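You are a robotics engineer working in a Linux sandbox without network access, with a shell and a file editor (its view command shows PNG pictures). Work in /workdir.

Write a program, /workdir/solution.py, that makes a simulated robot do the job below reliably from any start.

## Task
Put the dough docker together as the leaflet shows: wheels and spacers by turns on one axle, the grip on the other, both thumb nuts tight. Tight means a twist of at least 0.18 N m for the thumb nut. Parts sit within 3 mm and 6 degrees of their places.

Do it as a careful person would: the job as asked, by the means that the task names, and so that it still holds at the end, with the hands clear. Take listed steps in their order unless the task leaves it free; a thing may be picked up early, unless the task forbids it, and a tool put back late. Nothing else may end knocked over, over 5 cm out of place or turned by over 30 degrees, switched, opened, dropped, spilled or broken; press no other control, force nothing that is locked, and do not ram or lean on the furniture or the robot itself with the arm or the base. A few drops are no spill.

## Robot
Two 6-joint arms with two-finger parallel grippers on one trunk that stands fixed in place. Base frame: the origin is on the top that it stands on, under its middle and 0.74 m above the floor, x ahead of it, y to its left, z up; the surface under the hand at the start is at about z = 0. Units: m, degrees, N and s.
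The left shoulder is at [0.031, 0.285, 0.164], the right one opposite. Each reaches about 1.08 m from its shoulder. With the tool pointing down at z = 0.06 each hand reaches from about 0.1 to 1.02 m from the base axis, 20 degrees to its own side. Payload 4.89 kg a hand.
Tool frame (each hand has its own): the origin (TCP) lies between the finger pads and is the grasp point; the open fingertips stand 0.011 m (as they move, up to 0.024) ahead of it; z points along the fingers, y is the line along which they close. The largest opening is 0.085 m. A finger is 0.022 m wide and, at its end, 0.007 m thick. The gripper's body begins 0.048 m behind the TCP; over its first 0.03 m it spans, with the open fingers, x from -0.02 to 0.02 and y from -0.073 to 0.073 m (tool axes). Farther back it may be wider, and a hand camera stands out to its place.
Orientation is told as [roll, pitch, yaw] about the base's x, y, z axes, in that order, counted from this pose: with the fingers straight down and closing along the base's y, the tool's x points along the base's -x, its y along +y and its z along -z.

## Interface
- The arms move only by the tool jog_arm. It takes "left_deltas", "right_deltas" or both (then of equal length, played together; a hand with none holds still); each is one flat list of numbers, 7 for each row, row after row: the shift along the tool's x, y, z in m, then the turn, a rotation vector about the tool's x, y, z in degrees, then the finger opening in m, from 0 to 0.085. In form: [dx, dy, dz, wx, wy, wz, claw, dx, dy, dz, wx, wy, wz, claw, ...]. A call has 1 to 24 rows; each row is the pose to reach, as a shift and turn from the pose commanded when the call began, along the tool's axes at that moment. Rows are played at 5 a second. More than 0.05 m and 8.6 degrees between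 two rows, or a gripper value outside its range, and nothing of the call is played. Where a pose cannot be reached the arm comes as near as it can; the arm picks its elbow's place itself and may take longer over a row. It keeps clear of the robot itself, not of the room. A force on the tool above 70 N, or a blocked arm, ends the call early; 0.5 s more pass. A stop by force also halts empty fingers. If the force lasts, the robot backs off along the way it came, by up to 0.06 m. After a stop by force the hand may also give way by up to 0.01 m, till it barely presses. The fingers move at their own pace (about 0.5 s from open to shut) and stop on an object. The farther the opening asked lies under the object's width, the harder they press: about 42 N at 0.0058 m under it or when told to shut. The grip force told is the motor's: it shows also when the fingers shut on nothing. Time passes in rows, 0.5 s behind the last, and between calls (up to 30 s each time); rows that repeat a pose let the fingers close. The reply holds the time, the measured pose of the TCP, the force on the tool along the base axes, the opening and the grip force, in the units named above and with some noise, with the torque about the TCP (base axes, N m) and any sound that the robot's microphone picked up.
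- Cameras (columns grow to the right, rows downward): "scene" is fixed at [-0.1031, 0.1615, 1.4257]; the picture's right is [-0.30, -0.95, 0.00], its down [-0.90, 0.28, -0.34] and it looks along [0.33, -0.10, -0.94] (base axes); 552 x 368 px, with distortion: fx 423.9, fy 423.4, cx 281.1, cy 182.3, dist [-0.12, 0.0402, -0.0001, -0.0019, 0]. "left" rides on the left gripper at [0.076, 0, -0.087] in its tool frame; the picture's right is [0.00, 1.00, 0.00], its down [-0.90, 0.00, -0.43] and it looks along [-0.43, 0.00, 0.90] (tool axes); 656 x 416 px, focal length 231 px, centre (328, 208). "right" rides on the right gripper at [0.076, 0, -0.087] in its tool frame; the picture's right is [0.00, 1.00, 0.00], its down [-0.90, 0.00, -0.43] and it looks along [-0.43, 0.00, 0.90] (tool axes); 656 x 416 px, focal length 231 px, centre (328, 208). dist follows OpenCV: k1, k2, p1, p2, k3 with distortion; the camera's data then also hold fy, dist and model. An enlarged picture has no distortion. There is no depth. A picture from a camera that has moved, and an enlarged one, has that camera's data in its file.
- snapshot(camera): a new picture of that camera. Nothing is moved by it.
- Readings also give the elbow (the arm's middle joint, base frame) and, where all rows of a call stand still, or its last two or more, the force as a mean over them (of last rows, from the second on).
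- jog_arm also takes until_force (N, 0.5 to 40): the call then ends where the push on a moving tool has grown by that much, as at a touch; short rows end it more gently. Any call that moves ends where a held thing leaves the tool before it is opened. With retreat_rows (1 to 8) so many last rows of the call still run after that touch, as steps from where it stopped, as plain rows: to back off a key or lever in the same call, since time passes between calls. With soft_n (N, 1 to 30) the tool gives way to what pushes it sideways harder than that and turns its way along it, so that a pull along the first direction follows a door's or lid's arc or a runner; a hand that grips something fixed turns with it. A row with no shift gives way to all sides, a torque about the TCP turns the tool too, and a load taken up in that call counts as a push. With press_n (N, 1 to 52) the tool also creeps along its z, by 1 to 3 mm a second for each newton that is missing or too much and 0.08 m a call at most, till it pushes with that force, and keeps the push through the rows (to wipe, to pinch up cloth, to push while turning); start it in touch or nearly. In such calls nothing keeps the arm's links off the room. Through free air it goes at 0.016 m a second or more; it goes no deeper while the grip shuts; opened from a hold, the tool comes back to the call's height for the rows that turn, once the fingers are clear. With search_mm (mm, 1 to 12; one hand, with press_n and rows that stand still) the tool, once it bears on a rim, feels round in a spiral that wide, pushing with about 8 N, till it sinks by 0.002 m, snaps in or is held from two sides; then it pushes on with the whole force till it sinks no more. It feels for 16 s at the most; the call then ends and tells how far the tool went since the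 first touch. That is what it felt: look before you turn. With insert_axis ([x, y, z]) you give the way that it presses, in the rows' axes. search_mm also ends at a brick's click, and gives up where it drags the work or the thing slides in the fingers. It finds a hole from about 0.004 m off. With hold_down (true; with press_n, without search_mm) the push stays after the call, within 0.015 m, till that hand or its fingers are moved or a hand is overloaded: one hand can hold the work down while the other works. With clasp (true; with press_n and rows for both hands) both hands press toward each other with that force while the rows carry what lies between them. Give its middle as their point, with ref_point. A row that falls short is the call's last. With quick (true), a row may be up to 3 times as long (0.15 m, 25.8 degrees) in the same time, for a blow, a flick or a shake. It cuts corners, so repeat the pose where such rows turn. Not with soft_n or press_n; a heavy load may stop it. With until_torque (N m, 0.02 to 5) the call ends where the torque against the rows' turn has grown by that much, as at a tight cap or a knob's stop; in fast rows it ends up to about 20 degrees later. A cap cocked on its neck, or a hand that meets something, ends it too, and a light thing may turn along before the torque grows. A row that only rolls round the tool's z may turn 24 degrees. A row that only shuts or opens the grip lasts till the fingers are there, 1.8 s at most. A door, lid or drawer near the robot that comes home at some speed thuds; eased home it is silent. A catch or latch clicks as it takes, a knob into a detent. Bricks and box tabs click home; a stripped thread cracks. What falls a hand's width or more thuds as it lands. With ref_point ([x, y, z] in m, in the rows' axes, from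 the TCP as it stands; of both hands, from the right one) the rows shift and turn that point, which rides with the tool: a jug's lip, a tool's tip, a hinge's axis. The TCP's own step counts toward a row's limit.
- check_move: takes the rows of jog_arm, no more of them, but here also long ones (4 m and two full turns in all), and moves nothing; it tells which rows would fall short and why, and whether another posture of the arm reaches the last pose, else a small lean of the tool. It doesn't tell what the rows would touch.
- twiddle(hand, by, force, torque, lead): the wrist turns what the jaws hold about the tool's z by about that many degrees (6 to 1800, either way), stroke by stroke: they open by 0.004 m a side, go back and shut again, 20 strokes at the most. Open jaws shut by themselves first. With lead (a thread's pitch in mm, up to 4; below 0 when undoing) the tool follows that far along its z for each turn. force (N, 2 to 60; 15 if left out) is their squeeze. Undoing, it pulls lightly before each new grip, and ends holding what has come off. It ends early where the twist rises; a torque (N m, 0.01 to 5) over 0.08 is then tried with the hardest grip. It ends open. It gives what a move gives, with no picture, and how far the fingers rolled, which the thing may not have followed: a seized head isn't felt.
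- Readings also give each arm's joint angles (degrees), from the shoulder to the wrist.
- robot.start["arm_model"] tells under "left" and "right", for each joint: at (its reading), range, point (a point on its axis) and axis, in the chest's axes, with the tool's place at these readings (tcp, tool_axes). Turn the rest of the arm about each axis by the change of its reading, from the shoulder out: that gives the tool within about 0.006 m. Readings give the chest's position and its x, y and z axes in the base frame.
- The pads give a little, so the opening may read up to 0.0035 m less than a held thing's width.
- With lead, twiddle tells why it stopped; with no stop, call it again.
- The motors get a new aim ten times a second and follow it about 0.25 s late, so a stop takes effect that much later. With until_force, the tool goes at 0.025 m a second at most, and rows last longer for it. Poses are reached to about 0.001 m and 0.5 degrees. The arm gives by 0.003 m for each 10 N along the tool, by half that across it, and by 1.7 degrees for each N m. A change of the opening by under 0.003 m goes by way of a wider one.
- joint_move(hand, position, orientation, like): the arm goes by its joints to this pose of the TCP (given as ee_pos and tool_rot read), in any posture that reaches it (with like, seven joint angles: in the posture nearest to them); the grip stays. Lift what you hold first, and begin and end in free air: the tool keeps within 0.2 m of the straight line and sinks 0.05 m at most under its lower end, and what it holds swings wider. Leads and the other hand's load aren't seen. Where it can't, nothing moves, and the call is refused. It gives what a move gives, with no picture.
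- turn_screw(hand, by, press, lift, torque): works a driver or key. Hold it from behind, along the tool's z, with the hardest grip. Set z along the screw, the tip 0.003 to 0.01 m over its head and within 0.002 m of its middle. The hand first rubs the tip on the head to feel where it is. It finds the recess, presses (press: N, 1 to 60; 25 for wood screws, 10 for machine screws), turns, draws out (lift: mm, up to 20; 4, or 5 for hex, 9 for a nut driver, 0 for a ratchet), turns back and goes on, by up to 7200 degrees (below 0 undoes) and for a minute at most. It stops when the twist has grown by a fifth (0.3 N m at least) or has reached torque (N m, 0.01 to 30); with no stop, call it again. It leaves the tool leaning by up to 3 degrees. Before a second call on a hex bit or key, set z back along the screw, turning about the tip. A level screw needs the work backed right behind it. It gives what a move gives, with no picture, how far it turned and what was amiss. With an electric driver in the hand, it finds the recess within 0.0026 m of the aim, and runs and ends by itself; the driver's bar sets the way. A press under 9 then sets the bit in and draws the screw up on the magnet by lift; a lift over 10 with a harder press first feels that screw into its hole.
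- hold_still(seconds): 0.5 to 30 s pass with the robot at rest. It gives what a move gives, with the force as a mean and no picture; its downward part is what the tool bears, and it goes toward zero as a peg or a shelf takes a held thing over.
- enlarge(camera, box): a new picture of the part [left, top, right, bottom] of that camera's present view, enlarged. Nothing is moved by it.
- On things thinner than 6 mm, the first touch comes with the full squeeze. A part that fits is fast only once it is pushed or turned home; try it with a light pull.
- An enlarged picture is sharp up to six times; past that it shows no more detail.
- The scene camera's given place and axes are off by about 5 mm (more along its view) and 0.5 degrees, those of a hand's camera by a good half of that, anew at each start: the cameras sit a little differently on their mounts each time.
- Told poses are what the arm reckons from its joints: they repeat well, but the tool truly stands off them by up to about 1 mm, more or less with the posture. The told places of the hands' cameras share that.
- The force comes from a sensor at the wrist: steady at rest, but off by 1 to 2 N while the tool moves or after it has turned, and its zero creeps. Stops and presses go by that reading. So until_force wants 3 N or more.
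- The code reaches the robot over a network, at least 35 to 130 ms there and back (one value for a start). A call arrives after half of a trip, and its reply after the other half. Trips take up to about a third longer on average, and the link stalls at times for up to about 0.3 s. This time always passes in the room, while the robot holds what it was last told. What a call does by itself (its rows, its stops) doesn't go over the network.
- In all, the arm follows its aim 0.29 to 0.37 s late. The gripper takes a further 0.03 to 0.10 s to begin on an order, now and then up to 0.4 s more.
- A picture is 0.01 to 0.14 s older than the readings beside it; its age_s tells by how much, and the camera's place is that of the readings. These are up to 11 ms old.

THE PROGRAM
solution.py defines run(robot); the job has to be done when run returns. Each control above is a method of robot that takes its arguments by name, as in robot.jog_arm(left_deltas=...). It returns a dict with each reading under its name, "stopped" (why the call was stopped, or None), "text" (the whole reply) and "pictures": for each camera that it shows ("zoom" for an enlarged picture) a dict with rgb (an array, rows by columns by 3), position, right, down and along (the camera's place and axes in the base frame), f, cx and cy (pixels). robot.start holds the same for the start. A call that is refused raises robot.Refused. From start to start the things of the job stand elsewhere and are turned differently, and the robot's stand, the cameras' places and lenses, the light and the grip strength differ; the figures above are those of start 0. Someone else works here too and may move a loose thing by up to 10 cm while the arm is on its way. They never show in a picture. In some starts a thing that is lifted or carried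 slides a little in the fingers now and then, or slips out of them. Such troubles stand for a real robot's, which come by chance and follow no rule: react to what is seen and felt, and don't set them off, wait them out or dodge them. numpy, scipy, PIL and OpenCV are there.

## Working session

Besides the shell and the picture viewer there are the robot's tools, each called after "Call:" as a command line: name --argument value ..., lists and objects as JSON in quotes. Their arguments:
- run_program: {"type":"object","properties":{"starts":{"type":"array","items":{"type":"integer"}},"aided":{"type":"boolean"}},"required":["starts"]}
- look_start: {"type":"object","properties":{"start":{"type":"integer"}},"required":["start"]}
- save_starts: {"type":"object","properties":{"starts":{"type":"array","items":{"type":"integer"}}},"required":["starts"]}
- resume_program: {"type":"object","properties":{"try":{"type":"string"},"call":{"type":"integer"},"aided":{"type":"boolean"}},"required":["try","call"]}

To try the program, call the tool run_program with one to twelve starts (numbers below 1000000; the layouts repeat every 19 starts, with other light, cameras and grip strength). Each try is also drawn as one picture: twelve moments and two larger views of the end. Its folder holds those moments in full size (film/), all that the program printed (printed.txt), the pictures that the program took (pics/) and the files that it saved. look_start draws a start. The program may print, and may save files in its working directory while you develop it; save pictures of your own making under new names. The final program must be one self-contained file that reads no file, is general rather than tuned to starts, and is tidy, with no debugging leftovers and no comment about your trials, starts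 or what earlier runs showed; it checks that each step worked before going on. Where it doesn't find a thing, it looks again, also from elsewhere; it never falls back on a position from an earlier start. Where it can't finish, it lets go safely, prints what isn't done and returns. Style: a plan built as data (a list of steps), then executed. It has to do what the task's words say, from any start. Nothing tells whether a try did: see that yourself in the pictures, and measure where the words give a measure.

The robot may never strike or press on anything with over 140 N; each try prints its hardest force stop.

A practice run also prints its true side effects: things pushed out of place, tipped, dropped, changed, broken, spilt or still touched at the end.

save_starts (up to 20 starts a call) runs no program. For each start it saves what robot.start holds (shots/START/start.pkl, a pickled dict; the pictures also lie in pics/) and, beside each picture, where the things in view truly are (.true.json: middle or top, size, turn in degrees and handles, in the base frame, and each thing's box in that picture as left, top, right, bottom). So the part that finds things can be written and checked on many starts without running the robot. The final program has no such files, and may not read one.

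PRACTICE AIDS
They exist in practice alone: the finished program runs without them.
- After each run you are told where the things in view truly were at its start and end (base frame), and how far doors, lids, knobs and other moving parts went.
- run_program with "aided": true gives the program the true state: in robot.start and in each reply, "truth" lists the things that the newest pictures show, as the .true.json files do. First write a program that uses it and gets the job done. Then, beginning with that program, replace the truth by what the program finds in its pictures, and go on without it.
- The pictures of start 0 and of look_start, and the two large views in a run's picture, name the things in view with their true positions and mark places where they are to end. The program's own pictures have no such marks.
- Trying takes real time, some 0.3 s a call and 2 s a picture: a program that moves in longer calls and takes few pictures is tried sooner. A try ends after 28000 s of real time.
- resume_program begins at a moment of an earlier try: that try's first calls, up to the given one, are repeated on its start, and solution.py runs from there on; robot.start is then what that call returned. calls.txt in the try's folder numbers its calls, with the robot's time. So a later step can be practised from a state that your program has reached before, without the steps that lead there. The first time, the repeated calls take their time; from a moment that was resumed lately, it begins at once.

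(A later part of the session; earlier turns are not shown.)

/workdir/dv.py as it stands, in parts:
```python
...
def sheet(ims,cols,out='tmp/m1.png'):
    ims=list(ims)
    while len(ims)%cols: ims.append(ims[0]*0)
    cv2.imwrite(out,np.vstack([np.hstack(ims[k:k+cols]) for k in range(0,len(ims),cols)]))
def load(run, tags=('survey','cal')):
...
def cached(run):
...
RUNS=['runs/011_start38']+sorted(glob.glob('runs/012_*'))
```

```bash
cd /workdir && cat src/g_arms.py src/h_plan.py src/x_dev.py exp5.py dv.py
```

```text
# ---------------------------------------------------------------- moving the arms

WIDE, SHUT = 0.085, 0.0
ROWS_PER_CALL = 24


def along_line(start, end, step=0.04):
    distance, degrees = start.gap(end)
    count = int(max(1, np.ceil(distance / step), np.ceil(degrees / 8)))
    return [start.toward(end, k / count) for k in range(1, count + 1)]


def along_joints(hand, start, end, count=1):
    """At least count poses, each a row's length from the last, on which the joints turn evenly."""
    first, last = joints_for(hand, start, 10), joints_for(hand, end)
    while first is not None and last is not None:
        poses = [forward(hand, q) for q in np.linspace(first, last, count + 1)]
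        longest = np.max([np.divide(a.gap(b), (0.042, 8.0)) for a, b in zip(poses, poses[1:])])
        if longest <= 1:
            return poses[1:]
        count = int(np.ceil(count * longest))
    return None


class Arms:
    """The two arms with their cameras, told by poses in the base frame."""

    def __init__(self, robot):
        self.robot = robot
        self.readings = robot.hold_still(seconds=0.5)
        self.claw = {hand: WIDE for hand in HANDS}
        self.mount = {hand: CAMERA_MOUNT for hand in HANDS}
        self.offsets = {hand: [] for hand in HANDS}

    def read(self, hand, name):
        return np.array(self.readings[f"{hand}_{name}"], float)

    def pose(self, hand):
        return Pose(self.read(hand, "ee_pos"), Rot.from_euler("xyz", self.read(hand, "tool_rot"), degrees=True).as_matrix() @ DOWN)

    def joints(self, hand):
        return np.delete(self.read(hand, "joint angles"), 2)

    def opening(self, hand):
        return float(self.read(hand, "opening"))

    def rows(self, hand, start, poses):
        steps = [start.inverse() @ pose for pose in poses]
        return [float(x) for step in steps for x in (*step.p, *Rot.from_matrix(step.R).as_rotvec(degrees=True), self.claw[hand])]

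    def play(self, paths, **options):
        """Move one hand or both through equally many poses; returns why they were stopped, if they were."""
        for k in range(0, len(next(iter(paths.values()))), ROWS_PER_CALL):
            deltas = {f"{hand}_deltas": self.rows(hand, path[k - 1] if k else self.pose(hand), path[k:k + ROWS_PER_CALL])
                      for hand, path in paths.items()}
            self.readings = self.robot.jog_arm(**deltas, **options)
            if self.readings["stopped"]:
                return self.readings["stopped"]
        return None

    def follow(self, hand, path):
        """Move through free air, and come to rest."""
        stop = self.play({hand: path + path[-1:]})
        if stop:
            raise Setback(f"the {hand} hand was stopped: {stop}")

    def line(self, hand, goal, step=0.04):
        self.follow(hand, along_line(self.pose(hand), goal, step))

    def feel(self, hand, goal, force, step=0.005):
        """Move slowly toward a pose; returns whether a touch ended the move."""
        return bool(self.play({hand: along_line(self.pose(hand), goal, step) + [goal]}, until_force=force))

    def set_claw(self, hand, opening):
        self.claw[hand] = opening
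        self.play({hand: [self.pose(hand)]})

    def reaches(self, hand, poses):
        """Whether the robot, too, finds that the hand gets to these poses one after the other."""
        reply = self.robot.check_move(**{f"{hand}_deltas": self.rows(hand, self.pose(hand), poses)})
        return not reply.get(f"{hand} hand would fall short")

    def view(self, hand, points=None):
        """A picture from the hand's camera, enlarged so far that it still holds the points."""
        if points is None:
            picture = self.robot.snapshot(camera=hand)["pictures"][hand]
        else:
            whole = self.robot.start["pictures"][hand]
            size, local = np.array(whole["rgb"].shape[1::-1]), (self.pose(hand) @ self.mount[hand]).into(points)
            pixels = np.clip(size / 2 + whole["f"] * local[:, :2] / np.maximum(local[:, 2:], 0.01), 0, size)
            half = size / 2 * np.clip((np.ptp(pixels, axis=0) / size).max(), 0.2, 1)
            centre = np.clip((pixels.min(axis=0) + pixels.max(axis=0)) / 2, half, size - half)
            box = [int(round(x)) for x in (*(centre - half), *(centre + half))]
            picture = self.robot.enlarge(camera=hand, box=box)["pictures"]["zoom"]
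        axes = Rot.from_matrix(np.column_stack([picture["right"], picture["down"], picture["along"]])).as_matrix()
        tool = Pose(np.array(picture["position"]), axes) @ CAMERA_MOUNT.inverse()
        self.offsets[hand].append(self.pose(hand).p - tool.p)  # the camera's told place is off by a fixed shift
        return View(picture, tool.shifted(np.median(self.offsets[hand], axis=0)), self.mount[hand], self.opening(hand))


# ---------------------------------------------------------------- choosing poses and ways that are clear

PARK = {hand: Pose(np.array([0.35, 0.47 * SIDE[hand], 0.28]), tool_down(0)) for hand in HANDS}
FINGER_MARGIN, HAND_MARGIN, ARM_MARGIN, SELF_MARGIN = 0.0012, 0.005, 0.015, 0.02
AMPLE = 0.012  # more room than this is no better
APPROACH = 0.045
HOVER = STUD_TOP + 0.012  # the height of a part's underside before it is lowered


@dataclass
class Hold:
    """Where the fingers go on a part: the height on its axis, how far their tips pass it, and the opening on the way."""
    height: float
    depths: tuple
    opening: float


HOLDS = {WHEEL: Hold(0, (6 * MM, 5 * MM, 4 * MM, 3 * MM), 72 * MM), SPACER: Hold(0, (8 * MM, 6 * MM, 4.5 * MM, 3 * MM), 35 * MM),
         GRIP: Hold(36 * MM, (10 * MM, 8 * MM, 6 * MM), 44 * MM), NUT: Hold(3 * MM, (6 * MM, 4.5 * MM, 3 * MM), 40 * MM),
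         PLATE: Hold(0, (5.5 * MM, 3.5 * MM, 1.2 * MM), 54 * MM)}


def load_balls(held):
    """Balls in the tool's axes that fill a held part."""
    shape = held.shape
    if shape is PLATE:
        rows = [(x, y, 0, 0.004) for x in np.linspace(-0.064, 0.064, 9) for y in (-0.016, 0.016)]
    elif shape is GRIP:
        rows = [(0, 0, z, 0.0147) for z in np.linspace(-0.038, 0.038, 5)]
    else:
        rows = [(*((shape.width - shape.height) / 2 * way), shape.height / 2) for way in SPIKES]
    return placed(held.pose, np.array(rows))


class Space:
    """The room that one arm has among solids, with the other arm at rest."""

    def __init__(self, hand, solids, other_joints):
        self.hand, self.solids, self.other = hand, solids, whole_arm(OTHER[hand], other_joints)

    def finger_room(self, pose, openings):
        balls = placed(pose, np.vstack([finger_balls(opening) for opening in openings]))
        return gap_to_solids(balls, self.solids) - FINGER_MARGIN

    def room(self, poses, opening, held=None):
        """The least clearance beyond the margins at any of the poses; below 0 if one is blocked or out of reach."""
        riding = [hand_balls(opening) + [0, 0, 0, HAND_MARGIN], finger_balls(opening) + [0, 0, 0, FINGER_MARGIN]]
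        riding = np.vstack(riding + ([load_balls(held)] if held else []))
        moving, least = [], 1.0
        for pose in poses:
            q = joints_for(self.hand, pose)
            if q is None:
                return -1.0
            (near, far), hand = arm_balls(self.hand, q), placed(pose, riding)
            moving += [near[3:], far + [0, 0, 0, ARM_MARGIN], hand]
            least = min(least, gap_to_balls(np.vstack([far[-5:], hand]), near) - HAND_MARGIN,
                        gap_to_balls(np.vstack([near, far, hand]), self.other) - SELF_MARGIN)
        return min(least, gap_to_solids(np.vstack(moving), self.solids))

    def way(self, start, goal, opening, held=None):
        """Rows from one pose to another: direct if there is room, else over the top; None if there is no way."""
        wanted = min(AMPLE, self.room([start], opening, held), self.room([goal], opening, held)) - MM
        ways = []
        for height in (0.0, 0.12, 0.18, 0.25, 0.32):
            up, over = (Pose(at_height(end.p, max(end.p[2], height)), end.R) for end in (start, goal))
            rise, fall = (along_line(a, b) if a.p[2] != b.p[2] else [] for a, b in ((start, up), (over, goal)))
            for stops in ([], [Pose(np.array([0.3, 0.1 * SIDE[self.hand], max(height, 0.25)]), tool_down(0))]):
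                legs = [along_joints(self.hand, a, b) for a, b in zip([up] + stops, stops + [over])]
                if None not in legs:
                    ways.append(rise + sum(legs, []) + fall)
        for path in sorted(ways, key=len):
            fine = [a.toward(b, share) for a, b in zip([start] + path, path) for share in (0.33, 0.67, 1)]
            middle = [pose for pose in fine if min(np.linalg.norm(pose.p - end.p) for end in (start, goal)) > 0.04]
            if self.room(fine, opening, held) >= wanted and (not middle or self.room(middle, opening, held) >= 0.7 * AMPLE):
                return path
        return None


def effort(hand, joints, pose):
    """About how many seconds it takes to get to a pose, or None if it is out of reach."""
    q = joints_for(hand, pose)
    if q is None:
        return None
    start = forward(hand, joints)
    return max(np.linalg.norm(pose.p - start.p) / 0.2, np.abs(q - joints).max() / 40, start.gap(pose)[1] / 40)


def cramp(room):
    """The cost of having little room."""
    return 6 * (1 - min(room, AMPLE) / AMPLE) ** 2


def cheapest(options, surcharge):
    """Yield options (cost, choice) by their whole cost; surcharge gives an extra cost and a result, or None."""
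    waiting = []
    for cost, choice in sorted((option for option in options if option[0] is not None), key=lambda option: option[0]) + [(np.inf, None)]:
        while waiting and waiting[0][0] <= cost:
            yield heapq.heappop(waiting)[::2]
        priced = surcharge(choice) if choice else None
        if priced:
            heapq.heappush(waiting, (cost + priced[0], id(choice), priced[1]))


def backed_off(tool, distance):
    return tool.shifted(-distance * tool.R[:, 2])


def lookouts(space, joints, target, points, opening, held=None, unlike=()):
    """Poses of the tool from which its camera sees the points round a target, from another side than the earlier views."""
    options = []
    for yaw, lean, distance in itertools.product(range(-180, 180, 15), (0, -25, 25, 50), (0.085, 0.13, 0.18, 0.23)):
        for x, y in ((0.076, 0), (0.076, 0.05), (0.076, -0.05), (0.0, 0), (0.13, 0)):
            R = tool_down(yaw, lean)
            pose = Pose(target - R @ [x, y, distance], R)
            sight = pose.out(CAMERA_MOUNT.p) - target
            if all(angle(sight, view.camera.p - target) > 24 for view in unlike):
                seconds = effort(space.hand, joints, pose)
                options.append((seconds and seconds + 22 * distance + angle(sight, UP) / 12 + abs(lean) / 25, pose))

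    def surcharge(pose):
        room = space.room([pose], opening, held)
        if room < AMPLE:
            return None
        camera = pose @ CAMERA_MOUNT
        local = camera.into(points)
        screens = finger_boxes(pose, opening) + space.solids + (Thing(held.shape, pose @ held.pose).solids() if held else [])
        lost = hidden(points, camera.p, screens) | np.any(np.abs(local[:, :2]) > local[:, 2:] * [1.3, 0.85], axis=1)
        return 12 * lost.mean(), pose

    return (pose for _, pose in cheapest(options, surcharge))


def grasps(space, joints, thing, bonus):
    """Poses of the tool for taking a part, each with its cost and the part as it then lies in the hand."""
    shape, hold, options = thing.shape, HOLDS[thing.shape], []
    spins = (0, 180) if shape is PLATE else range(15, 360, 30) if shape.period else range(0, 360, 15)
    for part in ways_up(thing):
        for spin, lean in itertools.product(spins, range(-90, 91, 15)):
            tool = part @ Pose(hold.height * UP, tool_down(spin, lean))
            seconds = effort(space.hand, joints, tool) if angle(tool.R[:, 2], -UP) < 62 else None
            options.append((seconds and 0.4 * seconds + abs(lean) / 7 + (lean < 0), (part, tool, lean)))

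    def surcharge(choice):
        part, tool, lean = choice
        for depth in hold.depths:
            pose = backed_off(tool, fingertip(shape.width) - depth)
            if space.finger_room(pose, (shape.width, (shape.width + hold.opening) / 2, hold.opening)) >= 0:
                break
        else:
            return None
        held = Thing(shape, pose.inverse() @ part)
        own = gap_to_solids(placed(pose, hand_balls(shape.width)), thing.solids())
        if min(own, space.room([backed_off(pose, back) for back in np.linspace(0, APPROACH, 5)], hold.opening)) < 0:
            return None
        if space.room([pose.shifted(rise * UP) for rise in (0.01, 0.03, 0.06, 0.1)], shape.width) < 0:
            return None
        extra = bonus(held, lean)
        if extra is None:
            return None
        aside = min(space.room([backed_off(pose, 0.006).shifted(0.006 * UP)], hold.opening), 0.006)
        return extra + cramp(2 * aside) + 500 * (hold.depths[0] - depth), (pose, held)

    return cheapest(options, surcharge)


def ways_up(thing):
    """The poses of a part with z at an end that may go on top; a round part gets its y level."""
    pose = thing.pose
    if not thing.shape.period and angle(thing.axis, UP) % 180 > 1:
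        level = unit(np.cross(UP, thing.axis))
        pose = Pose(pose.p, np.column_stack([np.cross(level, thing.axis), level, thing.axis]))
    if thing.shape is NUT:
        return [pose]
    return [end for end in (pose, pose @ Pose(np.zeros(3), turn([1, 0, 0], 180))) if end.R[2, 2] > -0.3]


def tool_for(held, place, bottom):
    """The pose of the tool that has the held part upright over a place, its underside at a height."""
    return Pose(at_height(place.p, bottom + held.shape.height / 2), place.R) @ held.pose.inverse()


def settings(space, joints, held, place, seat):
    """Ways to lower a held part on its place: the cost, the place turned to suit, and how low its underside can be taken."""
    shape = held.shape
    turned = [Pose(place.p, turn(UP, spin) @ place.R) for spin in ((0,) if shape is PLATE else range(0, 360, 15))]
    options = [(effort(space.hand, joints, tool_for(held, place, HOVER)), place) for place in turned]
    opening = shape.width + 0.01

    def surcharge(place):
        lowest = HOVER
        for bottom in np.linspace(SHOULDER + 0.005, seat, max(2, int((SHOULDER - seat) / 0.005))):
            tool = tool_for(held, place, bottom)
            if space.room([tool, backed_off(tool, APPROACH / 2), backed_off(tool, APPROACH)], opening) < 0:
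                break
            lowest = bottom
        room = space.room([tool_for(held, place, HOVER)], shape.width)
        if lowest > max(seat + MM, SHOULDER - 0.012) or room < 0:
            return None
        return cramp(room) + 30 * (lowest - seat), (place, lowest)

    return cheapest(options, surcharge)
import pickle
class Dev:
    def __init__(s, robot):
        s.r = robot; s.last = robot.start if "left_ee_pos" in robot.start else robot.hold_still(seconds=0.5); s.claw = {h: 0.085 for h in HANDS}; s.S = []
        s.off = {}
        for h in HANDS:
            s.off[h] = robot.start['pictures'][h]['position'] - s.pose(h).out(CAMERA_MOUNT.p) if h in robot.start.get('pictures',{}) else np.zeros(3)
    def pose(s, h):
        return Pose(np.array(s.last[h+'_ee_pos']), Rot.from_euler('xyz', s.last[h+'_tool_rot'], degrees=True).as_matrix() @ DOWN)
    def play(s, h, poses, claw=None, **kw):
        if claw is not None: s.claw[h] = claw
        for k in range(0, len(poses), 24):
            here = s.pose(h) if k == 0 else poses[k-1]
            rows = []
            for P in poses[k:k+24]:
                d = here.inverse() @ P
                rows += [*d.p, *Rot.from_matrix(d.R).as_rotvec(degrees=True), s.claw[h]]
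            s.last = s.r.jog_arm(**{h+'_deltas': [float(x) for x in rows]}, **kw)
            if s.last['stopped']:
                print('  stopped:', s.last['stopped'][:70]); break
        return s.last
    def line(s, h, P, step=0.03, claw=None, hold=1, **kw):
        a = s.pose(h); d, w = a.gap(P); n = int(max(1, np.ceil(d/step), np.ceil(w/8)))
        return s.play(h, [a.toward(P, k/n) for k in range(1, n+1)] + [P]*hold, claw, **kw)
    def go(s, h, P, claw=None):
        q0, q1 = joints_for(h, s.pose(h), 10), joints_for(h, P)
        assert q1 is not None, 'unreachable'
        n = 1
        while True:
            poses = [forward(h, q0 + (q1-q0)*k/n) for k in range(n+1)]
            g = np.array([a.gap(b) for a, b in zip(poses, poses[1:])])
            if g[:,0].max() < .04 and g[:,1].max() < 8: break
            n += 1
        return s.play(h, poses[1:] + [P, P], claw)
    def grip(s, h, w):
        return s.play(h, [s.pose(h)], w)
    def shoot(s, h, tag, point=None, zoom=1, **info):
        if zoom == 1:
            r = s.r.snapshot(camera=h); pic = r['pictures'][h]
        else:
            v = (s.pose(h) @ CAMERA_MOUNT).into(point); u = 328 + 231.3*v[0]/v[2]; w = 208 + 231.3*v[1]/v[2]
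            hw, hh = 328/zoom, 208/zoom
            u = np.clip(u, hw, 656-hw); w = np.clip(w, hh, 416-hh)
            r = s.r.enlarge(camera=h, box=[int(round(x)) for x in (u-hw, w-hh, u+hw, w+hh)]); pic = r['pictures']['zoom']
        P = s.pose(h)
        s.S.append(dict(tag=tag, hand=h, pic=pic, pose=(P.p, P.R), opening=s.last[h+'_opening'], truth=r.get('truth'), **info))
        return r
    def say(s, h, tag):
        l = s.last
        print(tag, 't', l['clock'], l[h+'_ee_pos'], l[h+'_tool_rot'], 'F', l[h+'_ft_force'], 'T', l[h+'_ft_torque'], 'open', l[h+'_opening'], l[h+'_grasp_force'], {k: v for k, v in l.items() if not k.startswith(('left_', 'right_', 'stopped', 'chest', 'left joints', 'right joints')) and k not in ('text', 'truth', 'pictures', 'clock') and v is not None})
    def save(s): pickle.dump(s.S, open('views.pkl', 'wb'))
import pickle, time
NAMES={'spiked wheel':WHEEL,'spacer':SPACER,'thumb nut':NUT,'wooden grip':GRIP,'side plate':PLATE,'docker frame':FRAME,'drying board':BOARD}
SURVEY=[(.40,.22,.30,0,0),(.38,.20,.24,55,0),(.38,.20,.24,-55,0),(.34,.14,.23,0,-15),(.28,.15,.27,0,22),(.36,.32,.25,0,22)]
def run(robot):
    S=[]; T={}
    class R:
        def __getattr__(s,k): return getattr(robot,k)
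        def snapshot(s,**k): s.got=robot.snapshot(**k); return s.got
        def enlarge(s,**k): s.got=robot.enlarge(**k); return s.got
    r=R(); arms=Arms(r)
    def shoot(h,tag,points=None,**info):
        v=arms.view(h,points); pic=dict(list(r.got['pictures'].values())[0]); pic['rgb']=cv2.imencode('.png',pic['rgb'])[1]
        P=arms.pose(h); S.append(dict(tag=tag,hand=h,pic=pic,pose=(P.p,P.R),opening=arms.opening(h),**info))
        for t in r.got.get('truth') or []: T[(t['name'],tuple(np.round(t['centre'],2)))]=t
    for t in robot.start['truth']: T[(t['name'],tuple(np.round(t['centre'],2)))]=t
    def both(goals):
        n=max(len(along_joints(h,arms.pose(h),goals[h])) for h in HANDS)
        stop=arms.play({h:along_joints(h,arms.pose(h),goals[h],n)+[goals[h]] for h in HANDS})
        if stop: print(stop)
    for x,y,z,yaw,lean in SURVEY:
        both({h:Pose(np.array([x,y*SIDE[h],z]),tool_down(yaw*SIDE[h],lean)) for h in HANDS})
        for h in HANDS: shoot(h,'survey')
    both(PARK)
    things=[]; fixed=[TABLE]+CAMERA_POST
    for t in T.values():
        if 'leaflet' in t['name']:
            P=upright(at_height(t['centre'],0),t['yaw']+90)
            fixed+=[Box(P@Pose(np.array([-.0965,0,0]),turn([0,1,0],-54)),(0,-.21,-.1),(.33,.21,0)),Box(P,(.0965,-2,0),(1,2,2))]
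        sh=NAMES.get(t['name'])
        if sh:
            c=np.array(t['centre'],float)
            if sh in (FRAME,BOARD): c[2]=0
            P=upright(c,t['yaw'])
            if sh is GRIP and t['tilt']>45: P=Pose(c,turn(UP,t['yaw']+90)@turn([0,1,0],90))
            things.append((Thing(sh,P),t))
    cpu=0
    for h in HANDS:
        todo=[(th,t) for th,t in things if th.shape is not BOARD and (th.shape is FRAME or (th.pose.p[1]>0.03)==(h=='left'))]
        while todo:
            th,t=min(todo,key=lambda a:np.linalg.norm(a[0].pose.p-arms.pose(h).p)); todo.remove((th,t))
            every=Space(h,fixed+[s for o,_ in things for s in o.solids()],arms.joints(OTHER[h]))
            pts=th.pose.p+th.shape.size*np.array(SPIKES)+ (th.shape.height/2+.002)*UP*(t['tilt']<45)
            target=th.pose.p+(th.shape.height/2)*UP*(t['tilt']<45)
            box=th.pose.p+(th.shape.size+.01)*np.vstack([SPIKES,UP,-UP])
            if th.shape is FRAME: target=th.pose.p+.125*UP; pts=th.pose.out([[x,0,z] for x in(-.06,.06) for z in(.007,.128)]); box=th.pose.out([[x,y,z] for x in(-.075,.075) for y in (-.025,.025) for z in(0,.128)])
            V=[]
            for k in range(2):
                t0=time.process_time()
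                for P in lookouts(every,arms.joints(h),target,pts,WIDE,unlike=V):
                    path=every.way(arms.pose(h),P,WIDE)
                    if path and arms.reaches(h,[P]): break
                    print('skip',t['name'],bool(path),np.round(P.p,3))
                else: print('no lookout',t['name']); break
                cpu+=time.process_time()-t0
                try: arms.follow(h,path)
                except Setback as e: print(e)
                shoot(h,t['name'],box,truth=t)
                V.append(type('V',(),dict(camera=arms.pose(h)@CAMERA_MOUNT)))
        arms.follow(h,every.way(arms.pose(h),PARK[h],WIDE))
    S[0]['all']=list(T.values()); print('cpu',round(cpu,1),'clock',arms.readings['clock'])
    pickle.dump(S,open('views.pkl','wb'))
import pickle,sys,time,glob,json
for f in sorted(glob.glob('/workdir/src/[a-w]_*.py')): exec(compile(open(f).read(),f,'exec'))
np.set_printoptions(suppress=True,linewidth=170,precision=2)
def cam_axes(pic): return Rot.from_matrix(np.array([pic['right'],pic['down'],pic['along']]).T).as_matrix()
def mkview(s,mount=CAMERA_MOUNT):
    return View(s['pic'],Pose(s['pose'][0],cam_axes(s['pic'])@CAMERA_MOUNT.R.T),mount,s['opening'])
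def draw(view,things,solids=(),scale=1,crop=None,text=''):
    im=cv2.resize(view.rgb[:,:,::-1],None,fx=scale,fy=scale,interpolation=cv2.INTER_CUBIC)
    for t in things:
        _,px,n=view.outline(t,solids)
        for p in px: cv2.circle(im,tuple(np.round(((p+.5)*scale-.5)*16).astype(int).tolist()),14,(0,255,0),-1,cv2.LINE_AA,4)
    if crop is not None:
        c=(view.project(things[0].pose.p if crop is True else crop)+.5)*scale; r=things[0].shape.size*1.35/view.grain(things[0].pose.p)*scale
        k=320/(2*r); im=cv2.warpAffine(im,np.array([[k,0,160-k*c[0]],[0,k,160-k*c[1]]]),(320,320),flags=cv2.INTER_CUBIC if k>1 else cv2.INTER_AREA)
    cv2.putText(im,text,(3,14),0,.45,(0,255,255)); return im
def sheet(ims,cols,out='tmp/m1.png'):
    ims=list(ims)
    while len(ims)%cols: ims.append(ims[0]*0)
    cv2.imwrite(out,np.vstack([np.hstack(ims[k:k+cols]) for k in range(0,len(ims),cols)]))
def load(run, tags=('survey','cal')):
    S=pickle.load(open(run+'/views.pkl','rb')); out={}
    for s in S:
        if s['pic']['rgb'].ndim<3: s['pic']['rgb']=cv2.imdecode(s['pic']['rgb'],1)
    for h in HANDS:
        mine=[s for s in S if s['hand']==h]
        cal=[s for s in mine if s['tag'] in tags]
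        off=np.mean([s['pic']['position']-s['pose'][0]-cam_axes(s['pic'])@CAMERA_MOUNT.R.T@CAMERA_MOUNT.p for s in (cal or mine)],axis=0) if mine else 0
        for s in mine:
            R=cam_axes(s['pic'])@CAMERA_MOUNT.R.T
            s['view']=View(s['pic'],Pose(s['pic']['position']-off-R@CAMERA_MOUNT.p,R),CAMERA_MOUNT,s['opening'])
        if cal:
            m,pts=calibrate([s['view'] for s in cal]); out[h]=(m,pts)
            for s in mine: s['view'].mount=m
    return S,out
NAMES={'spiked wheel':WHEEL,'spacer':SPACER,'thumb nut':NUT,'wooden grip':GRIP,'side plate':PLATE,'docker frame':FRAME,'drying board':BOARD}
def from_truth(T):
    out=[]
    for t in T:
        sh=NAMES.get(t['name'])
        if sh is None: continue
        c=np.array(t['centre'],float)
        if sh in (FRAME,BOARD): c[2]=0
        th=Thing(sh,upright(c,t['yaw'])); th.tilt=t['tilt']; out.append(th)
    return out
def truth_of(start): return json.load(open(f'/workdir/shots/{start%19}/pics/000_scene.true.json'))
def leaflet_solids(T):
    L=[t for t in T if 'leaflet' in t['name']][0]
    P=upright(at_height(L['centre'],0),L['yaw']+90)
    slope=np.degrees(np.arctan2(.265,.193))
    return [Box(P@Pose(np.array([-.0965,0,0]),turn([0,1,0],-slope)),(0,-.21,-.1),(.33,.21,0)),Box(P,(.0965,-2,0),(1,2,2))]
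def true_world(T):
    things=from_truth(T)
    boards=[t for t in things if t.shape is BOARD]
    for b in boards:
        if b.pose.p[1]<0: b.shape=PEG_BOARD
        b.pose=b.pose@upright([0,0,0],0)
    return things
import os
def cached(run):
    f='/workdir/tmp/'+run.replace('/','_')+'.cal'
    if os.path.exists(f):
        c=pickle.load(open(f,'rb')); S,_=load(run,tags=())
        for h in HANDS:
            cal=[s for s in S if s['hand']==h]
            for s in cal: s['view'].mount=Pose(*c[h][0])
        return S,{h:(Pose(*c[h][0]),c[h][1]) for h in HANDS}
    S,c=load(run); pickle.dump({h:((m.p,m.R),p) for h,(m,p) in c.items()},open(f,'wb')); return S,c
RUNS=['runs/011_start38']+sorted(glob.glob('runs/012_*'))
```

```bash
cd /workdir && cat t5.py && cat exp2.py exp3.py && ls runs && python3 - <<'E'
import json
T=json.load(open('shots/0/pics/000_scene.true.json'))
for t in T: print(t)
E
```

```text
from dv import *
for r in RUNS[int(sys.argv[1])::2]:
    S,c=cached(r); V=[s['view'] for s in S[:12]]; t=time.time()
    B=backdrop(np.vstack([c[h][1] for h in HANDS])); L=leaflet_solids(S[0]['all'])
    lo=L[0].pose.into(B[0].pose.out([[0,B[0].low[1],0],[.3,B[0].high[1],0]]))*1000
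    sol=CAMERA_POST+B; ch=Chart(V,sol); W=true_world(S[0]['all']); print(r[-2:],'leaflet',lo.round().ravel(),end=' ')
    for sh,n in ((BOARD,2),(FRAME,1),(GRIP,1),(PLATE,1),(WHEEL,4),(SPACER,3),(NUT,2)):
        out=[]
        F=ch.find(sh,n+1,sol)
        for k,(f,m) in enumerate(F):
            tr=min([w for w in W if w.shape.name==sh.name],key=lambda w:np.linalg.norm(w.pose.p-f.pose.p)); e=np.linalg.norm(tr.pose.p-f.pose.p)*1000
            ti=angle(f.axis,UP); dt=min(abs(ti-tr.tilt),abs(180-ti-tr.tilt)) if sh is not NUT else abs(ti-tr.tilt); dy=wrap(bearing(f.pose.R[:,0])-bearing(tr.pose.R[:,0]),sh.period) if sh.period>30 else 0
            out.append(f'{m:.2f}'+(f'(e{e:.0f} t{dt:.0f} y{dy:.0f})' if e>3 or dt>8 or abs(dy)>2 else ''))
        print(sh.name[:2],' '.join(out),'MISSING' if len(F)<n else '',end='| ')
        if not sh.stands or sh is FRAME: sol=sol+[s for f,m in F[:n] for s in f.solids()]
    print(round(time.time()-t))
def tip(o): return 0.024 - 0.05715*(1-np.sqrt(1-(o/2/0.05715-0.1)**2))
def run(robot):
    b = Dev(robot)
    V = lambda *a: np.array(a, float)
    def truth(name, T=None):
        T = T or robot.snapshot(camera='scene')['truth']
        return [t for t in T if t['name'] == name]
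    T0 = robot.start['truth']
    print(type(T0))
    PARK = {h: Pose(V(.42, .42*SIDE[h], .33), tool_down(0)) for h in HANDS}
    for h in HANDS:
        b.line(h, b.pose(h).shifted(V(-.1,0,0.02))); b.go(h, PARK[h])
    def settle(h, P):
        for _ in range(2):
            b.line(h, P, hold=2)
        print('   settle', np.round((b.pose(h).p-P.p)*1000,2), round(b.pose(h).gap(P)[1],2))
    def axles():
        f = truth('docker frame')[0]; print('   frame', f['centre'], f['yaw'], f['tilt'])
        c = at_height(f['centre'], 0); return c - .048*heading(f['yaw']), c + .048*heading(f['yaw']), f['yaw']
    def pick(h, t, yaw, width, tipz, op):
        c = V(*t['centre']); R = tool_down(yaw); z = tipz + tip(width)
        b.go(h, Pose(at_height(c, .24), R), op)
        b.line(h, Pose(at_height(c, z+.03), R)); settle(h, Pose(at_height(c, z), R))
        b.grip(h, 0); b.say(h, 'gripped '+t['name'])
        b.line(h, Pose(at_height(c, .27 if 'grip' in t['name'] else .2), R)); b.say(h, 'lifted')
        b.shoot(h, 'held '+t['name'], b.pose(h).out([0,0,.015]), 1.8 if 'plate' in t['name'] else 3)
        return z - t['foot_top_z'][0]
    def put(h, A, yaw, drop, zend, op):
        R = tool_down(yaw)
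        b.go(h, Pose(at_height(A, b.pose(h).p[2]), R))
        settle(h, Pose(at_height(A, .13+drop), R)); b.say(h, 'over')
        b.line(h, Pose(at_height(A, max(zend+drop-.003, .082)), R), step=.004, until_force=4); b.say(h, 'down')
        print('   bottom at', round(b.pose(h).p[2]-drop,4), 'want', zend)
        b.grip(h, op); b.say(h, 'released')
        b.line(h, Pose(at_height(A, .22), R))
    W = truth('spiked wheel', T0); Sp = truth('spacer', T0); z = .005
    for k in range(7):
        if k % 2 == 0:
            h = 'left'; t = W[k//2]
            d = pick(h, t, wrap(t['yaw']+15, 30), .057, t['foot_top_z'][0]+.002, .08); A, B, fy = axles()
            put(h, A, 0, d, z, .072); z += .016
        else:
            h = 'right'; t = Sp[k//2]
            d = pick(h, t, 0, .021, t['foot_top_z'][0]+.002, .04); A, B, fy = axles()
            put(h, A, 0, d, z, .032); z += .013
        b.line(h, Pose(A+V(.076,0,.19), tool_down(0))); b.shoot(h, 'stack', A+V(0,0,.1), 2.5)
        b.go(h, PARK[h])
    h = 'right'; t = truth('wooden grip', T0)[0]
    d = pick(h, t, 0, .029, t['foot_top_z'][1]-.022, .05); A, B, fy = axles(); put(h, B, 0, d, .005, .045)
    t = truth('side plate', T0)[0]
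    d = pick(h, t, t['yaw'], .04, t['foot_top_z'][0]-.003, .056); A, B, fy = axles(); put(h, (A+B)/2, fy, d, .108, .052)
    b.line(h, Pose((A+B)/2+V(.076,0,.19), tool_down(0))); b.shoot(h, 'plate on', (A+B)/2+V(0,0,.11), 2)
    b.save()
def tip(o): return 0.024 - 0.05715*(1-np.sqrt(1-(o/2/0.05715-0.1)**2))
def run(robot):
    b = Dev(robot)
    V = lambda *a: np.array(a, float)
    def truth(name, T=None):
        T = T or robot.snapshot(camera='scene')['truth']
        return [t for t in T if t['name'] == name]
    T0 = robot.start['truth']
    print(type(T0))
    PARK = {h: Pose(V(.42, .42*SIDE[h], .33), tool_down(0)) for h in HANDS}
    def settle(h, P):
        for _ in range(2):
            b.line(h, P, hold=2)
        print('   settle', np.round((b.pose(h).p-P.p)*1000,2), round(b.pose(h).gap(P)[1],2))
    def axles():
        f = truth('docker frame')[0]; print('   frame', f['centre'], f['yaw'], f['tilt'])
        c = at_height(f['centre'], 0); return c - .048*heading(f['yaw']), c + .048*heading(f['yaw']), f['yaw']
    def pick(h, t, yaw, width, tipz, op):
        c = V(*t['centre']); R = tool_down(yaw); z = tipz + tip(width)
        b.go(h, Pose(at_height(c, .24), R), op)
        b.line(h, Pose(at_height(c, z+.03), R)); settle(h, Pose(at_height(c, z), R))
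        b.grip(h, 0); b.say(h, 'gripped '+t['name'])
        b.line(h, Pose(at_height(c, .27 if 'grip' in t['name'] else .2), R)); b.say(h, 'lifted')
        b.shoot(h, 'held '+t['name'], b.pose(h).out([0,0,.015]), 1.8 if 'plate' in t['name'] else 3)
        return z - t['foot_top_z'][0]
    def put(h, A, yaw, drop, zend, op):
        R = tool_down(yaw)
        b.go(h, Pose(at_height(A, b.pose(h).p[2]), R))
        settle(h, Pose(at_height(A, .13+drop), R)); b.say(h, 'over')
        b.line(h, Pose(at_height(A, max(zend+drop-.003, .082)), R), step=.004, until_force=4); b.say(h, 'down')
        print('   bottom at', round(b.pose(h).p[2]-drop,4), 'want', zend)
        b.grip(h, op); b.say(h, 'released')
        b.line(h, Pose(at_height(A, .22), R))

    h = 'right'; T0 = robot.snapshot(camera='scene')['truth']
    t = truth('thumb nut', T0)[1]; b.claw['left'] = .085
    d = pick(h, t, wrap(t['yaw']+15,30), .026, t['foot_top_z'][0]+.005, .045); A, B, fy = axles()
    R = tool_down(170); A = B + V(-.0005,.0005,0)
    b.go(h, Pose(at_height(A, b.pose(h).p[2]), R))
    settle(h, Pose(at_height(A, .129+d), R)); b.say(h, 'over')
    b.line(h, Pose(at_height(A, .113+d), R), step=.002, until_force=3); b.say(h, 'down'); print('bottom', b.pose(h).p[2]-d)
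    def jog(tag, rows, **kw):
        b.last = l = robot.jog_arm(right_deltas=[float(x) for r in rows for x in (0,0,r[0],0,0,r[1],r[2])], **kw)
        print(tag, 't', l['clock'], 'xy', np.round((b.pose(h).p-A)[:2]*1000,1), 'bottom', round((b.pose(h).p[2]-d)*1000,1), l[h+'_tool_rot'], l[h+'_ft_force'], l[h+'_ft_torque'], l[h+'_opening'], (l['stopped'] or '')[15:190])
        return l['stopped']
    def tr(): print([ (x['centre'], x['yaw'], x['tilt']) for x in robot.snapshot(camera='scene')['truth'] if x['name'] in ('thumb nut', 'docker frame')][::2])
    for k in range(9):
        y0 = bearing(-b.pose(h).R[:,0])
        st = jog('fwd', [(.003,0,0)]+[(.003+.001*a/360,a,0) for a in np.linspace(0,300,14)[1:]], until_torque=0.1); tr()
        back = (y0 - bearing(-b.pose(h).R[:,0])) % 360
        if st: break
        jog('back', [(-.003,0,0),(-.003,0,.036)]+[(-.003,-a,.036) for a in np.linspace(0,back,14)[1:]]+[(-.003,-back,.036),(-.003,-back,0)])
    jog('undo', [(0,-a,0) for a in (10,20,30,40)])
    jog('press', [(.003,0,0),(.006,0,0),(.008,0,0),(.008,0,0)])
    for k in range(12):
        jog('step', [(0,3,0),(0,6,0),(0,6,0)])
        if abs(b.last[h+'_ft_torque'][2]) > .33: break
    tr()
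    for k in range(8):
        jog('unstep', [(0,-2,0),(0,-2,0)])
    tr()
    b.save()
002_start1
003_start0
004_start0
005_start7
006_start12
007_start12
008_start12
009_start12
010_start19
010_start20
010_start24
010_start26
011_start38
012_start39
012_start40
012_start43
012_start45
012_start46
012_start49
012_start54
012_start56
time_s
things
```

View /workdir/start0/pics/000_scene.png

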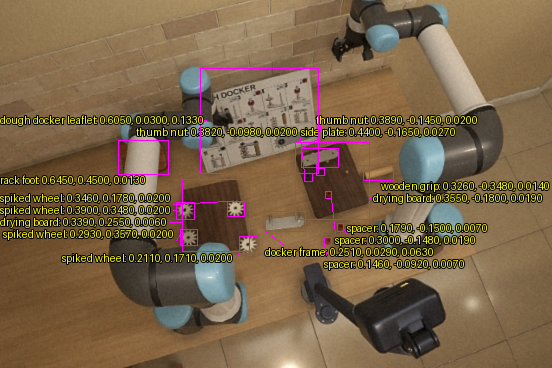

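```bash
cd /workdir && cat tab.py; python3 - <<'E'
import json
for n in range(19):
    T=json.load(open(f'shots/{n}/pics/000_scene.true.json'))['things']
    s=''
    for t in T:
        nm=t['name']
        ab={'spiked wheel':'W','spacer':'s','thumb nut':'n','wooden grip':'G','side plate':'P','docker frame':'F','drying board':'B','dough docker leaflet':'L'}.get(nm,nm)
        c=t['centre']
        s+=f"{ab}({c[0]*1000:.0f},{c[1]*1000:.0f},{c[2]*1000:.0f}"+(f" y{t['yaw']:.0f}" if ab in 'FPB' or (ab=='G' and t['tilt']>20) else '')+(f" t{t['tilt']:.0f}" if t['tilt']>3 and ab!='L' else '')+') '
    print(n,s)
E
```

```text
import json,pickle,numpy as np
for s in range(19):
    t=json.load(open(f'shots/{s}/pics/000_scene.true.json'))['things']
    st=pickle.load(open(f'shots/{s}/start.pkl','rb'))
    print('==',s, 'L',st['left_ee_pos'],'R',st['right_ee_pos'],'cam',st['pictures']['scene']['position'],st['pictures']['scene']['f'],st['pictures']['left']['f'])
    for x in sorted(t,key=lambda x:x['name']):
        extra={k:v for k,v in x.items() if k not in('name','centre','size','yaw','tilt','foot_top_z','box')}
        print('  %-22s'%x['name'],x['centre'],x['size'],'yaw',x['yaw'],'tilt',x['tilt'],x['foot_top_z'],'' if 'box' in x else 'nobox',extra or '')
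0 F(251,29,63 y-100) W(293,357,20) s(179,-150,7) W(211,171,20) s(300,-148,19) W(390,348,20) s(146,-92,7) W(346,178,20) G(326,-348,14 y-1 t90) P(440,-165,27 y-90) n(382,-98,20) n(389,-145,20) L(605,30,133) B(339,255,6 y-94) rack foot(645,450,13) B(355,-180,19 y-90) 
1 F(215,55,63 y164) W(235,356,16 t30) s(163,-107,10 t90) W(125,208,8) s(221,-166,19) W(352,252,20) s(113,-171,7) W(313,158,20) G(404,-250,64) P(391,-147,27 y-88) n(333,-73,20) n(282,-173,20) L(554,39,133) B(306,-165,19 y-88) rack foot(595,450,13) B(291,237,6 y-99) 
2 F(95,123,63 y-94) W(167,346,15 t25) s(279,111,7) W(230,242,20) s(255,-173,19) W(347,421,8) s(242,-239,19) W(326,219,20) G(393,-236,64) P(394,-134,27 y-91) n(355,5,8) n(304,-156,20) L(557,106,133) B(305,290,6 y-90) B(309,-147,19 y-91) rack foot(595,500,13) 
3 F(249,-41,63 y8) W(279,140,20) s(237,-150,19) W(309,40,8) s(276,-210,19) W(391,200,20) s(259,-322,19) W(432,74,8) G(440,-308,64) P(420,-209,27 y-88) n(352,-129,20) n(337,-209,20) L(608,-19,133) B(356,203,6 y-89) B(336,-226,19 y-88) 
4 F(445,36,63 y95) W(206,348,16 t27) s(348,-20,7) W(271,260,20) s(119,-78,7) W(335,384,11 t8) s(277,-246,19) W(399,234,20) G(357,-223,64) P(441,-152,27 y-89) n(297,-90,20) n(350,-127,20) L(607,23,133) B(345,260,6 y-88) rack foot(645,450,13) B(356,-168,19 y-89) 
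5 F(316,39,63 y-66) W(96,259,8) s(165,23,7) W(180,192,20) s(128,-91,18) W(276,327,20) s(93,-226,7 t180) W(321,204,20) G(199,-255,64) P(333,-176,27 y-92) n(214,-57,8) n(202,-187,20) L(497,21,133) B(248,-188,19 y-92) 
6 F(421,36,63 y-143) W(289,368,15 t25) s(132,-83,7) W(234,216,20) s(170,-30,7) W(412,331,20) s(208,-261,10 t90) W(411,155,20) G(311,-248,64) P(440,-165,27 y-90) n(332,-56,8) n(325,-137,20) L(605,30,133) B(355,-180,19 y-90) B(343,252,6 y-93) 
7 F(198,32,63 y59) W(207,247,20) s(70,-30,7) W(158,159,16 t30) s(70,-186,7) W(384,281,20) s(133,-212,7) W(337,163,20) G(334,-372,14 y-171 t90) P(382,-179,27 y-87) n(261,-138,20) n(251,-195,20) L(555,30,133) B(298,-198,19 y-87) B(302,243,6 y-97) rack foot(595,450,13) 
8 F(308,-39,63 y0) W(305,337,8) s(269,-94,10 t90) W(182,199,8) s(122,-120,7) W(332,206,20) W(339,107,20) G(360,-272,64) P(446,-204,27 y-91) n(358,-122,20) n(333,-172,20) L(606,-16,133) B(361,-217,19 y-91) B(361,179,6 y-88) 
9 F(158,60,63 y-14) W(278,422,10 t7) s(313,83,7) W(271,210,20) s(309,26,7) W(358,390,16 t29) s(246,-166,19) W(379,228,20) G(330,-180,64) P(434,-110,27 y-86) n(355,-62,20) n(335,-125,20) L(606,84,133) B(350,-131,19 y-86) B(342,283,6 y-100) 
10 F(194,116,63 y-95) W(236,400,20) s(84,67,7) W(319,232,16 t31) s(302,-125,19) W(395,401,20) s(283,-166,19) W(447,274,20) G(357,-172,64) P(432,-76,27 y-90) n(332,-26,20) n(332,-84,20) L(605,130,133) B(346,-91,19 y-90) B(355,340,6 y-90) rack foot(645,550,13) 
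11 F(265,37,63 y171) W(215,340,11 t9) s(224,-108,12 t46) W(191,208,8) s(184,-35,7) W(359,379,8) s(193,-258,7) W(386,289,20) G(317,-218,64) P(445,-147,27 y-87) n(302,-49,8) n(366,-151,20) L(605,27,133) B(361,-166,19 y-87) rack foot(645,450,13) B(363,249,6 y-91) 
12 F(256,-31,63 y93) W(268,284,20) s(202,-181,7 t180) W(254,100,20) s(233,-235,19) W(427,265,20) s(168,-176,7) W(438,98,20) G(300,-292,64) P(440,-215,27 y-90) n(401,-109,8) n(317,-229,20) L(605,-20,133) B(353,193,6 y-88) B(355,-230,19 y-90) 
13 F(182,3,63 y171) W(200,283,8) s(330,-66,7) W(182,183,8) s(161,-182,7) W(376,310,14 t20) s(199,-281,7) W(363,181,20) G(323,-335,64) P(444,-229,27 y-89) n(376,-163,20) n(314,-251,20) L(602,-48,133) B(360,-245,19 y-89) B(355,190,6 y-90) 
14 F(179,36,63 y-157) W(209,369,16 t29) s(94,-58,7) W(166,224,20) s(93,-122,7) W(369,362,10 t7) s(198,-224,19) W(342,187,20) G(295,-257,64) P(390,-165,27 y-90) n(288,-89,20) n(302,-185,20) L(557,44,133) B(305,-180,19 y-90) B(285,246,6 y-99) rack foot(595,450,13) 
15 F(280,126,63 y167) W(224,382,20) s(266,30,7) W(249,235,20) s(225,-101,19) W(388,323,20) s(236,-217,19) W(393,237,20) G(291,-225,64) P(386,-137,27 y-95) n(350,14,8) n(281,-75,20) L(552,95,133) rack foot(595,500,13) B(300,-145,19 y-95) B(305,290,6 y-90) 
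16 F(377,113,63 y1) W(244,392,20) s(231,-11,19) W(205,223,8) s(254,-57,19) W(342,392,20) s(226,-149,19) W(350,268,20) G(433,-243,14 y-2 t90) P(424,-65,27 y-97) n(313,32,20) n(366,-61,20) L(606,122,133) B(338,340,6 y-72) rack foot(645,550,13) B(338,-69,19 y-97) 
17 F(233,113,63 y-5) W(272,400,20) s(283,-44,19) W(338,239,15 t23) s(251,-95,19) W(436,389,20) s(289,-186,19) W(425,195,8) G(363,-143,64) P(422,-88,27 y-92) n(443,43,8) n(355,-79,20) L(600,151,133) B(336,-100,19 y-92) rack foot(645,550,13) B(348,353,6 y-89) 
18 F(375,160,63 y-48) W(225,442,16 t30) s(259,4,19) W(232,311,20) s(258,-126,19) W(381,428,20) s(174,-194,7) W(371,300,20) G(394,-175,64) P(440,-65,27 y-90) n(288,30,12 t61) n(330,-24,20) L(607,130,133) B(354,349,6 y-93) rack foot(645,550,13) B(355,-80,19 y-90) 
```

```bash
cd /workdir && python3 - <<'E'
import json
for n in (0,1,2):
    T=json.load(open(f'shots/{n}/pics/000_scene.true.json'))['things']
    for t in T:
        if t['name'] in('rack foot','dough docker leaflet','drying board'): print(n,t)
E
cat show.py; ls runs/011_start38 runs/011_start38/pics | head -60; cat runs/011_start38/calls.txt | head -20
```

```text
0 {'name': 'dough docker leaflet', 'centre': [0.605, 0.03, 0.133], 'size': [0.42, 0.193, 0.265], 'yaw': -90.0, 'tilt': 0, 'foot_top_z': [0.0, 0.265], 'box': [200, 68, 318, 173]}
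0 {'name': 'drying board', 'centre': [0.339, 0.255, 0.006], 'size': [0.2, 0.25, 0.012], 'yaw': -94.0, 'tilt': 0, 'foot_top_z': [0.0, 0.012], 'box': [182, 179, 249, 251]}
0 {'name': 'rack foot', 'centre': [0.645, 0.45, 0.013], 'size': [0.16, 0.16, 0.026], 'yaw': -90.0, 'tilt': 0, 'foot_top_z': [0.0, 0.026], 'box': [118, 140, 168, 174]}
0 {'name': 'drying board', 'centre': [0.355, -0.18, 0.019], 'size': [0.2, 0.25, 0.037], 'yaw': -90.0, 'tilt': 0, 'foot_top_z': [0.0, 0.037], 'box': [295, 142, 369, 219]}
1 {'name': 'dough docker leaflet', 'centre': [0.554, 0.039, 0.133], 'size': [0.42, 0.193, 0.265], 'yaw': -88.0, 'tilt': 0, 'foot_top_z': [0.0, 0.265], 'box': [305, 42, 448, 194]}
1 {'name': 'drying board', 'centre': [0.306, -0.165, 0.019], 'size': [0.2, 0.25, 0.037], 'yaw': -88.0, 'tilt': 0, 'foot_top_z': [0.0, 0.037], 'box': [301, 176, 389, 265]}
1 {'name': 'rack foot', 'centre': [0.595, 0.45, 0.013], 'size': [0.16, 0.16, 0.026], 'yaw': -90.0, 'tilt': 0, 'foot_top_z': [0.0, 0.026], 'box': [276, 33, 328, 78]}
1 {'name': 'drying board', 'centre': [0.291, 0.237, 0.006], 'size': [0.2, 0.25, 0.012], 'yaw': -99.0, 'tilt': 0, 'foot_top_z': [0.0, 0.012], 'box': [231, 100, 314, 172]}
2 {'name': 'dough docker leaflet', 'centre': [0.557, 0.106, 0.133], 'size': [0.42, 0.193, 0.265], 'yaw': -92.0, 'tilt': 0, 'foot_top_z': [0.0, 0.265], 'box': [237, 25, 388, 160]}
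2 {'name': 'drying board', 'centre': [0.305, 0.29, 0.006], 'size': [0.2, 0.25, 0.012], 'yaw': -90.0, 'tilt': 0, 'foot_top_z': [0.0, 0.012], 'box': [179, 113, 265, 197]}
2 {'name': 'drying board', 'centre': [0.309, -0.147, 0.019], 'size': [0.2, 0.25, 0.037], 'yaw': -91.0, 'tilt': 0, 'foot_top_z': [0.0, 0.037], 'box': [303, 159, 385, 253]}
2 {'name': 'rack foot', 'centre': [0.595, 0.5, 0.013], 'size': [0.16, 0.16, 0.026], 'yaw': -90.0, 'tilt': 0, 'foot_top_z': [0.0, 0.026], 'box': [181, 43, 237, 91]}
import pickle,cv2,numpy as np,sys
def M(S,idx,out,cols=3,scale=1,rot=False):
    ims=[]
    for i in idx:
        im=S[i]['pic']['rgb']; im=(cv2.imdecode(im,1) if im.ndim<3 else im)[:,:,::-1].copy()
        im=cv2.resize(im,(int(656*scale),int(416*scale)),interpolation=cv2.INTER_AREA)
        if rot: im=cv2.rotate(im,cv2.ROTATE_180)
        cv2.putText(im,f"{i} {S[i]['tag']}",(5,15),0,.5,(0,255,255)); ims.append(im)
    while len(ims)%cols: ims.append(ims[0]*0)
    cv2.imwrite(out,np.vstack([np.hstack(ims[k:k+cols]) for k in range(0,len(ims),cols)]))
if __name__=='__main__':
    S=pickle.load(open(sys.argv[1]+'/views.pkl','rb'))
    idx=eval(sys.argv[4]) if len(sys.argv)>4 else range(len(S))
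    M(S,idx,'tmp/m1.png',int(sys.argv[2]),float(sys.argv[3]),len(sys.argv)>5)
runs/011_start38:
calls.txt
film
film.png
pics
printed.txt
solution.py
views.pkl

runs/011_start38/pics:
000_left.json
000_left.png
000_right.json
000_right.png
000_scene.json
000_scene.png
003_left.json
003_left.png
004_right.json
004_right.png
007_left.json
007_left.png
008_right.json
008_right.png
010_left.json
010_left.png
011_right.json
011_right.png
014_left.json
014_left.png
015_right.json
015_right.png
017_left.json
017_left.png
018_right.json
018_right.png
020_left.json
020_left.png
021_right.json
021_right.png
026_zoom.json
026_zoom.png
030_zoom.json
030_zoom.png
034_zoom.json
034_zoom.png
037_zoom.json
037_zoom.png
041_zoom.json
041_zoom.png
044_zoom.json
044_zoom.png
048_zoom.json
048_zoom.png
051_zoom.json
051_zoom.png
055_zoom.json
055_zoom.png
058_zoom.json
058_zoom.png
1 1.1 s hold_still
2 2.9 s jog_arm
3 3.0 s snapshot
4 3.2 s snapshot
5 5.7 s jog_arm
6 5.8 s snapshot
7 6.1 s snapshot
8 9.9 s jog_arm
9 10.1 s snapshot
10 10.3 s snapshot
11 12.9 s jog_arm
12 13.1 s snapshot
13 13.3 s snapshot
14 15.3 s jog_arm
15 15.4 s snapshot
16 15.7 s snapshot
17 17.7 s jog_arm
18 17.8 s snapshot
19 18.2 s snapshot
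20 20.0 s jog_arm
```

```bash
cd /workdir && python3 - <<'E'
from dv import *
S,c=cached(RUNS[0])
ims=[cv2.resize(s['view'].rgb[:,:,::-1],None,fx=.75,fy=.75,interpolation=cv2.INTER_AREA) for s in S[:12]]
sheet(ims,3)
E
```

```text
(no output)
```

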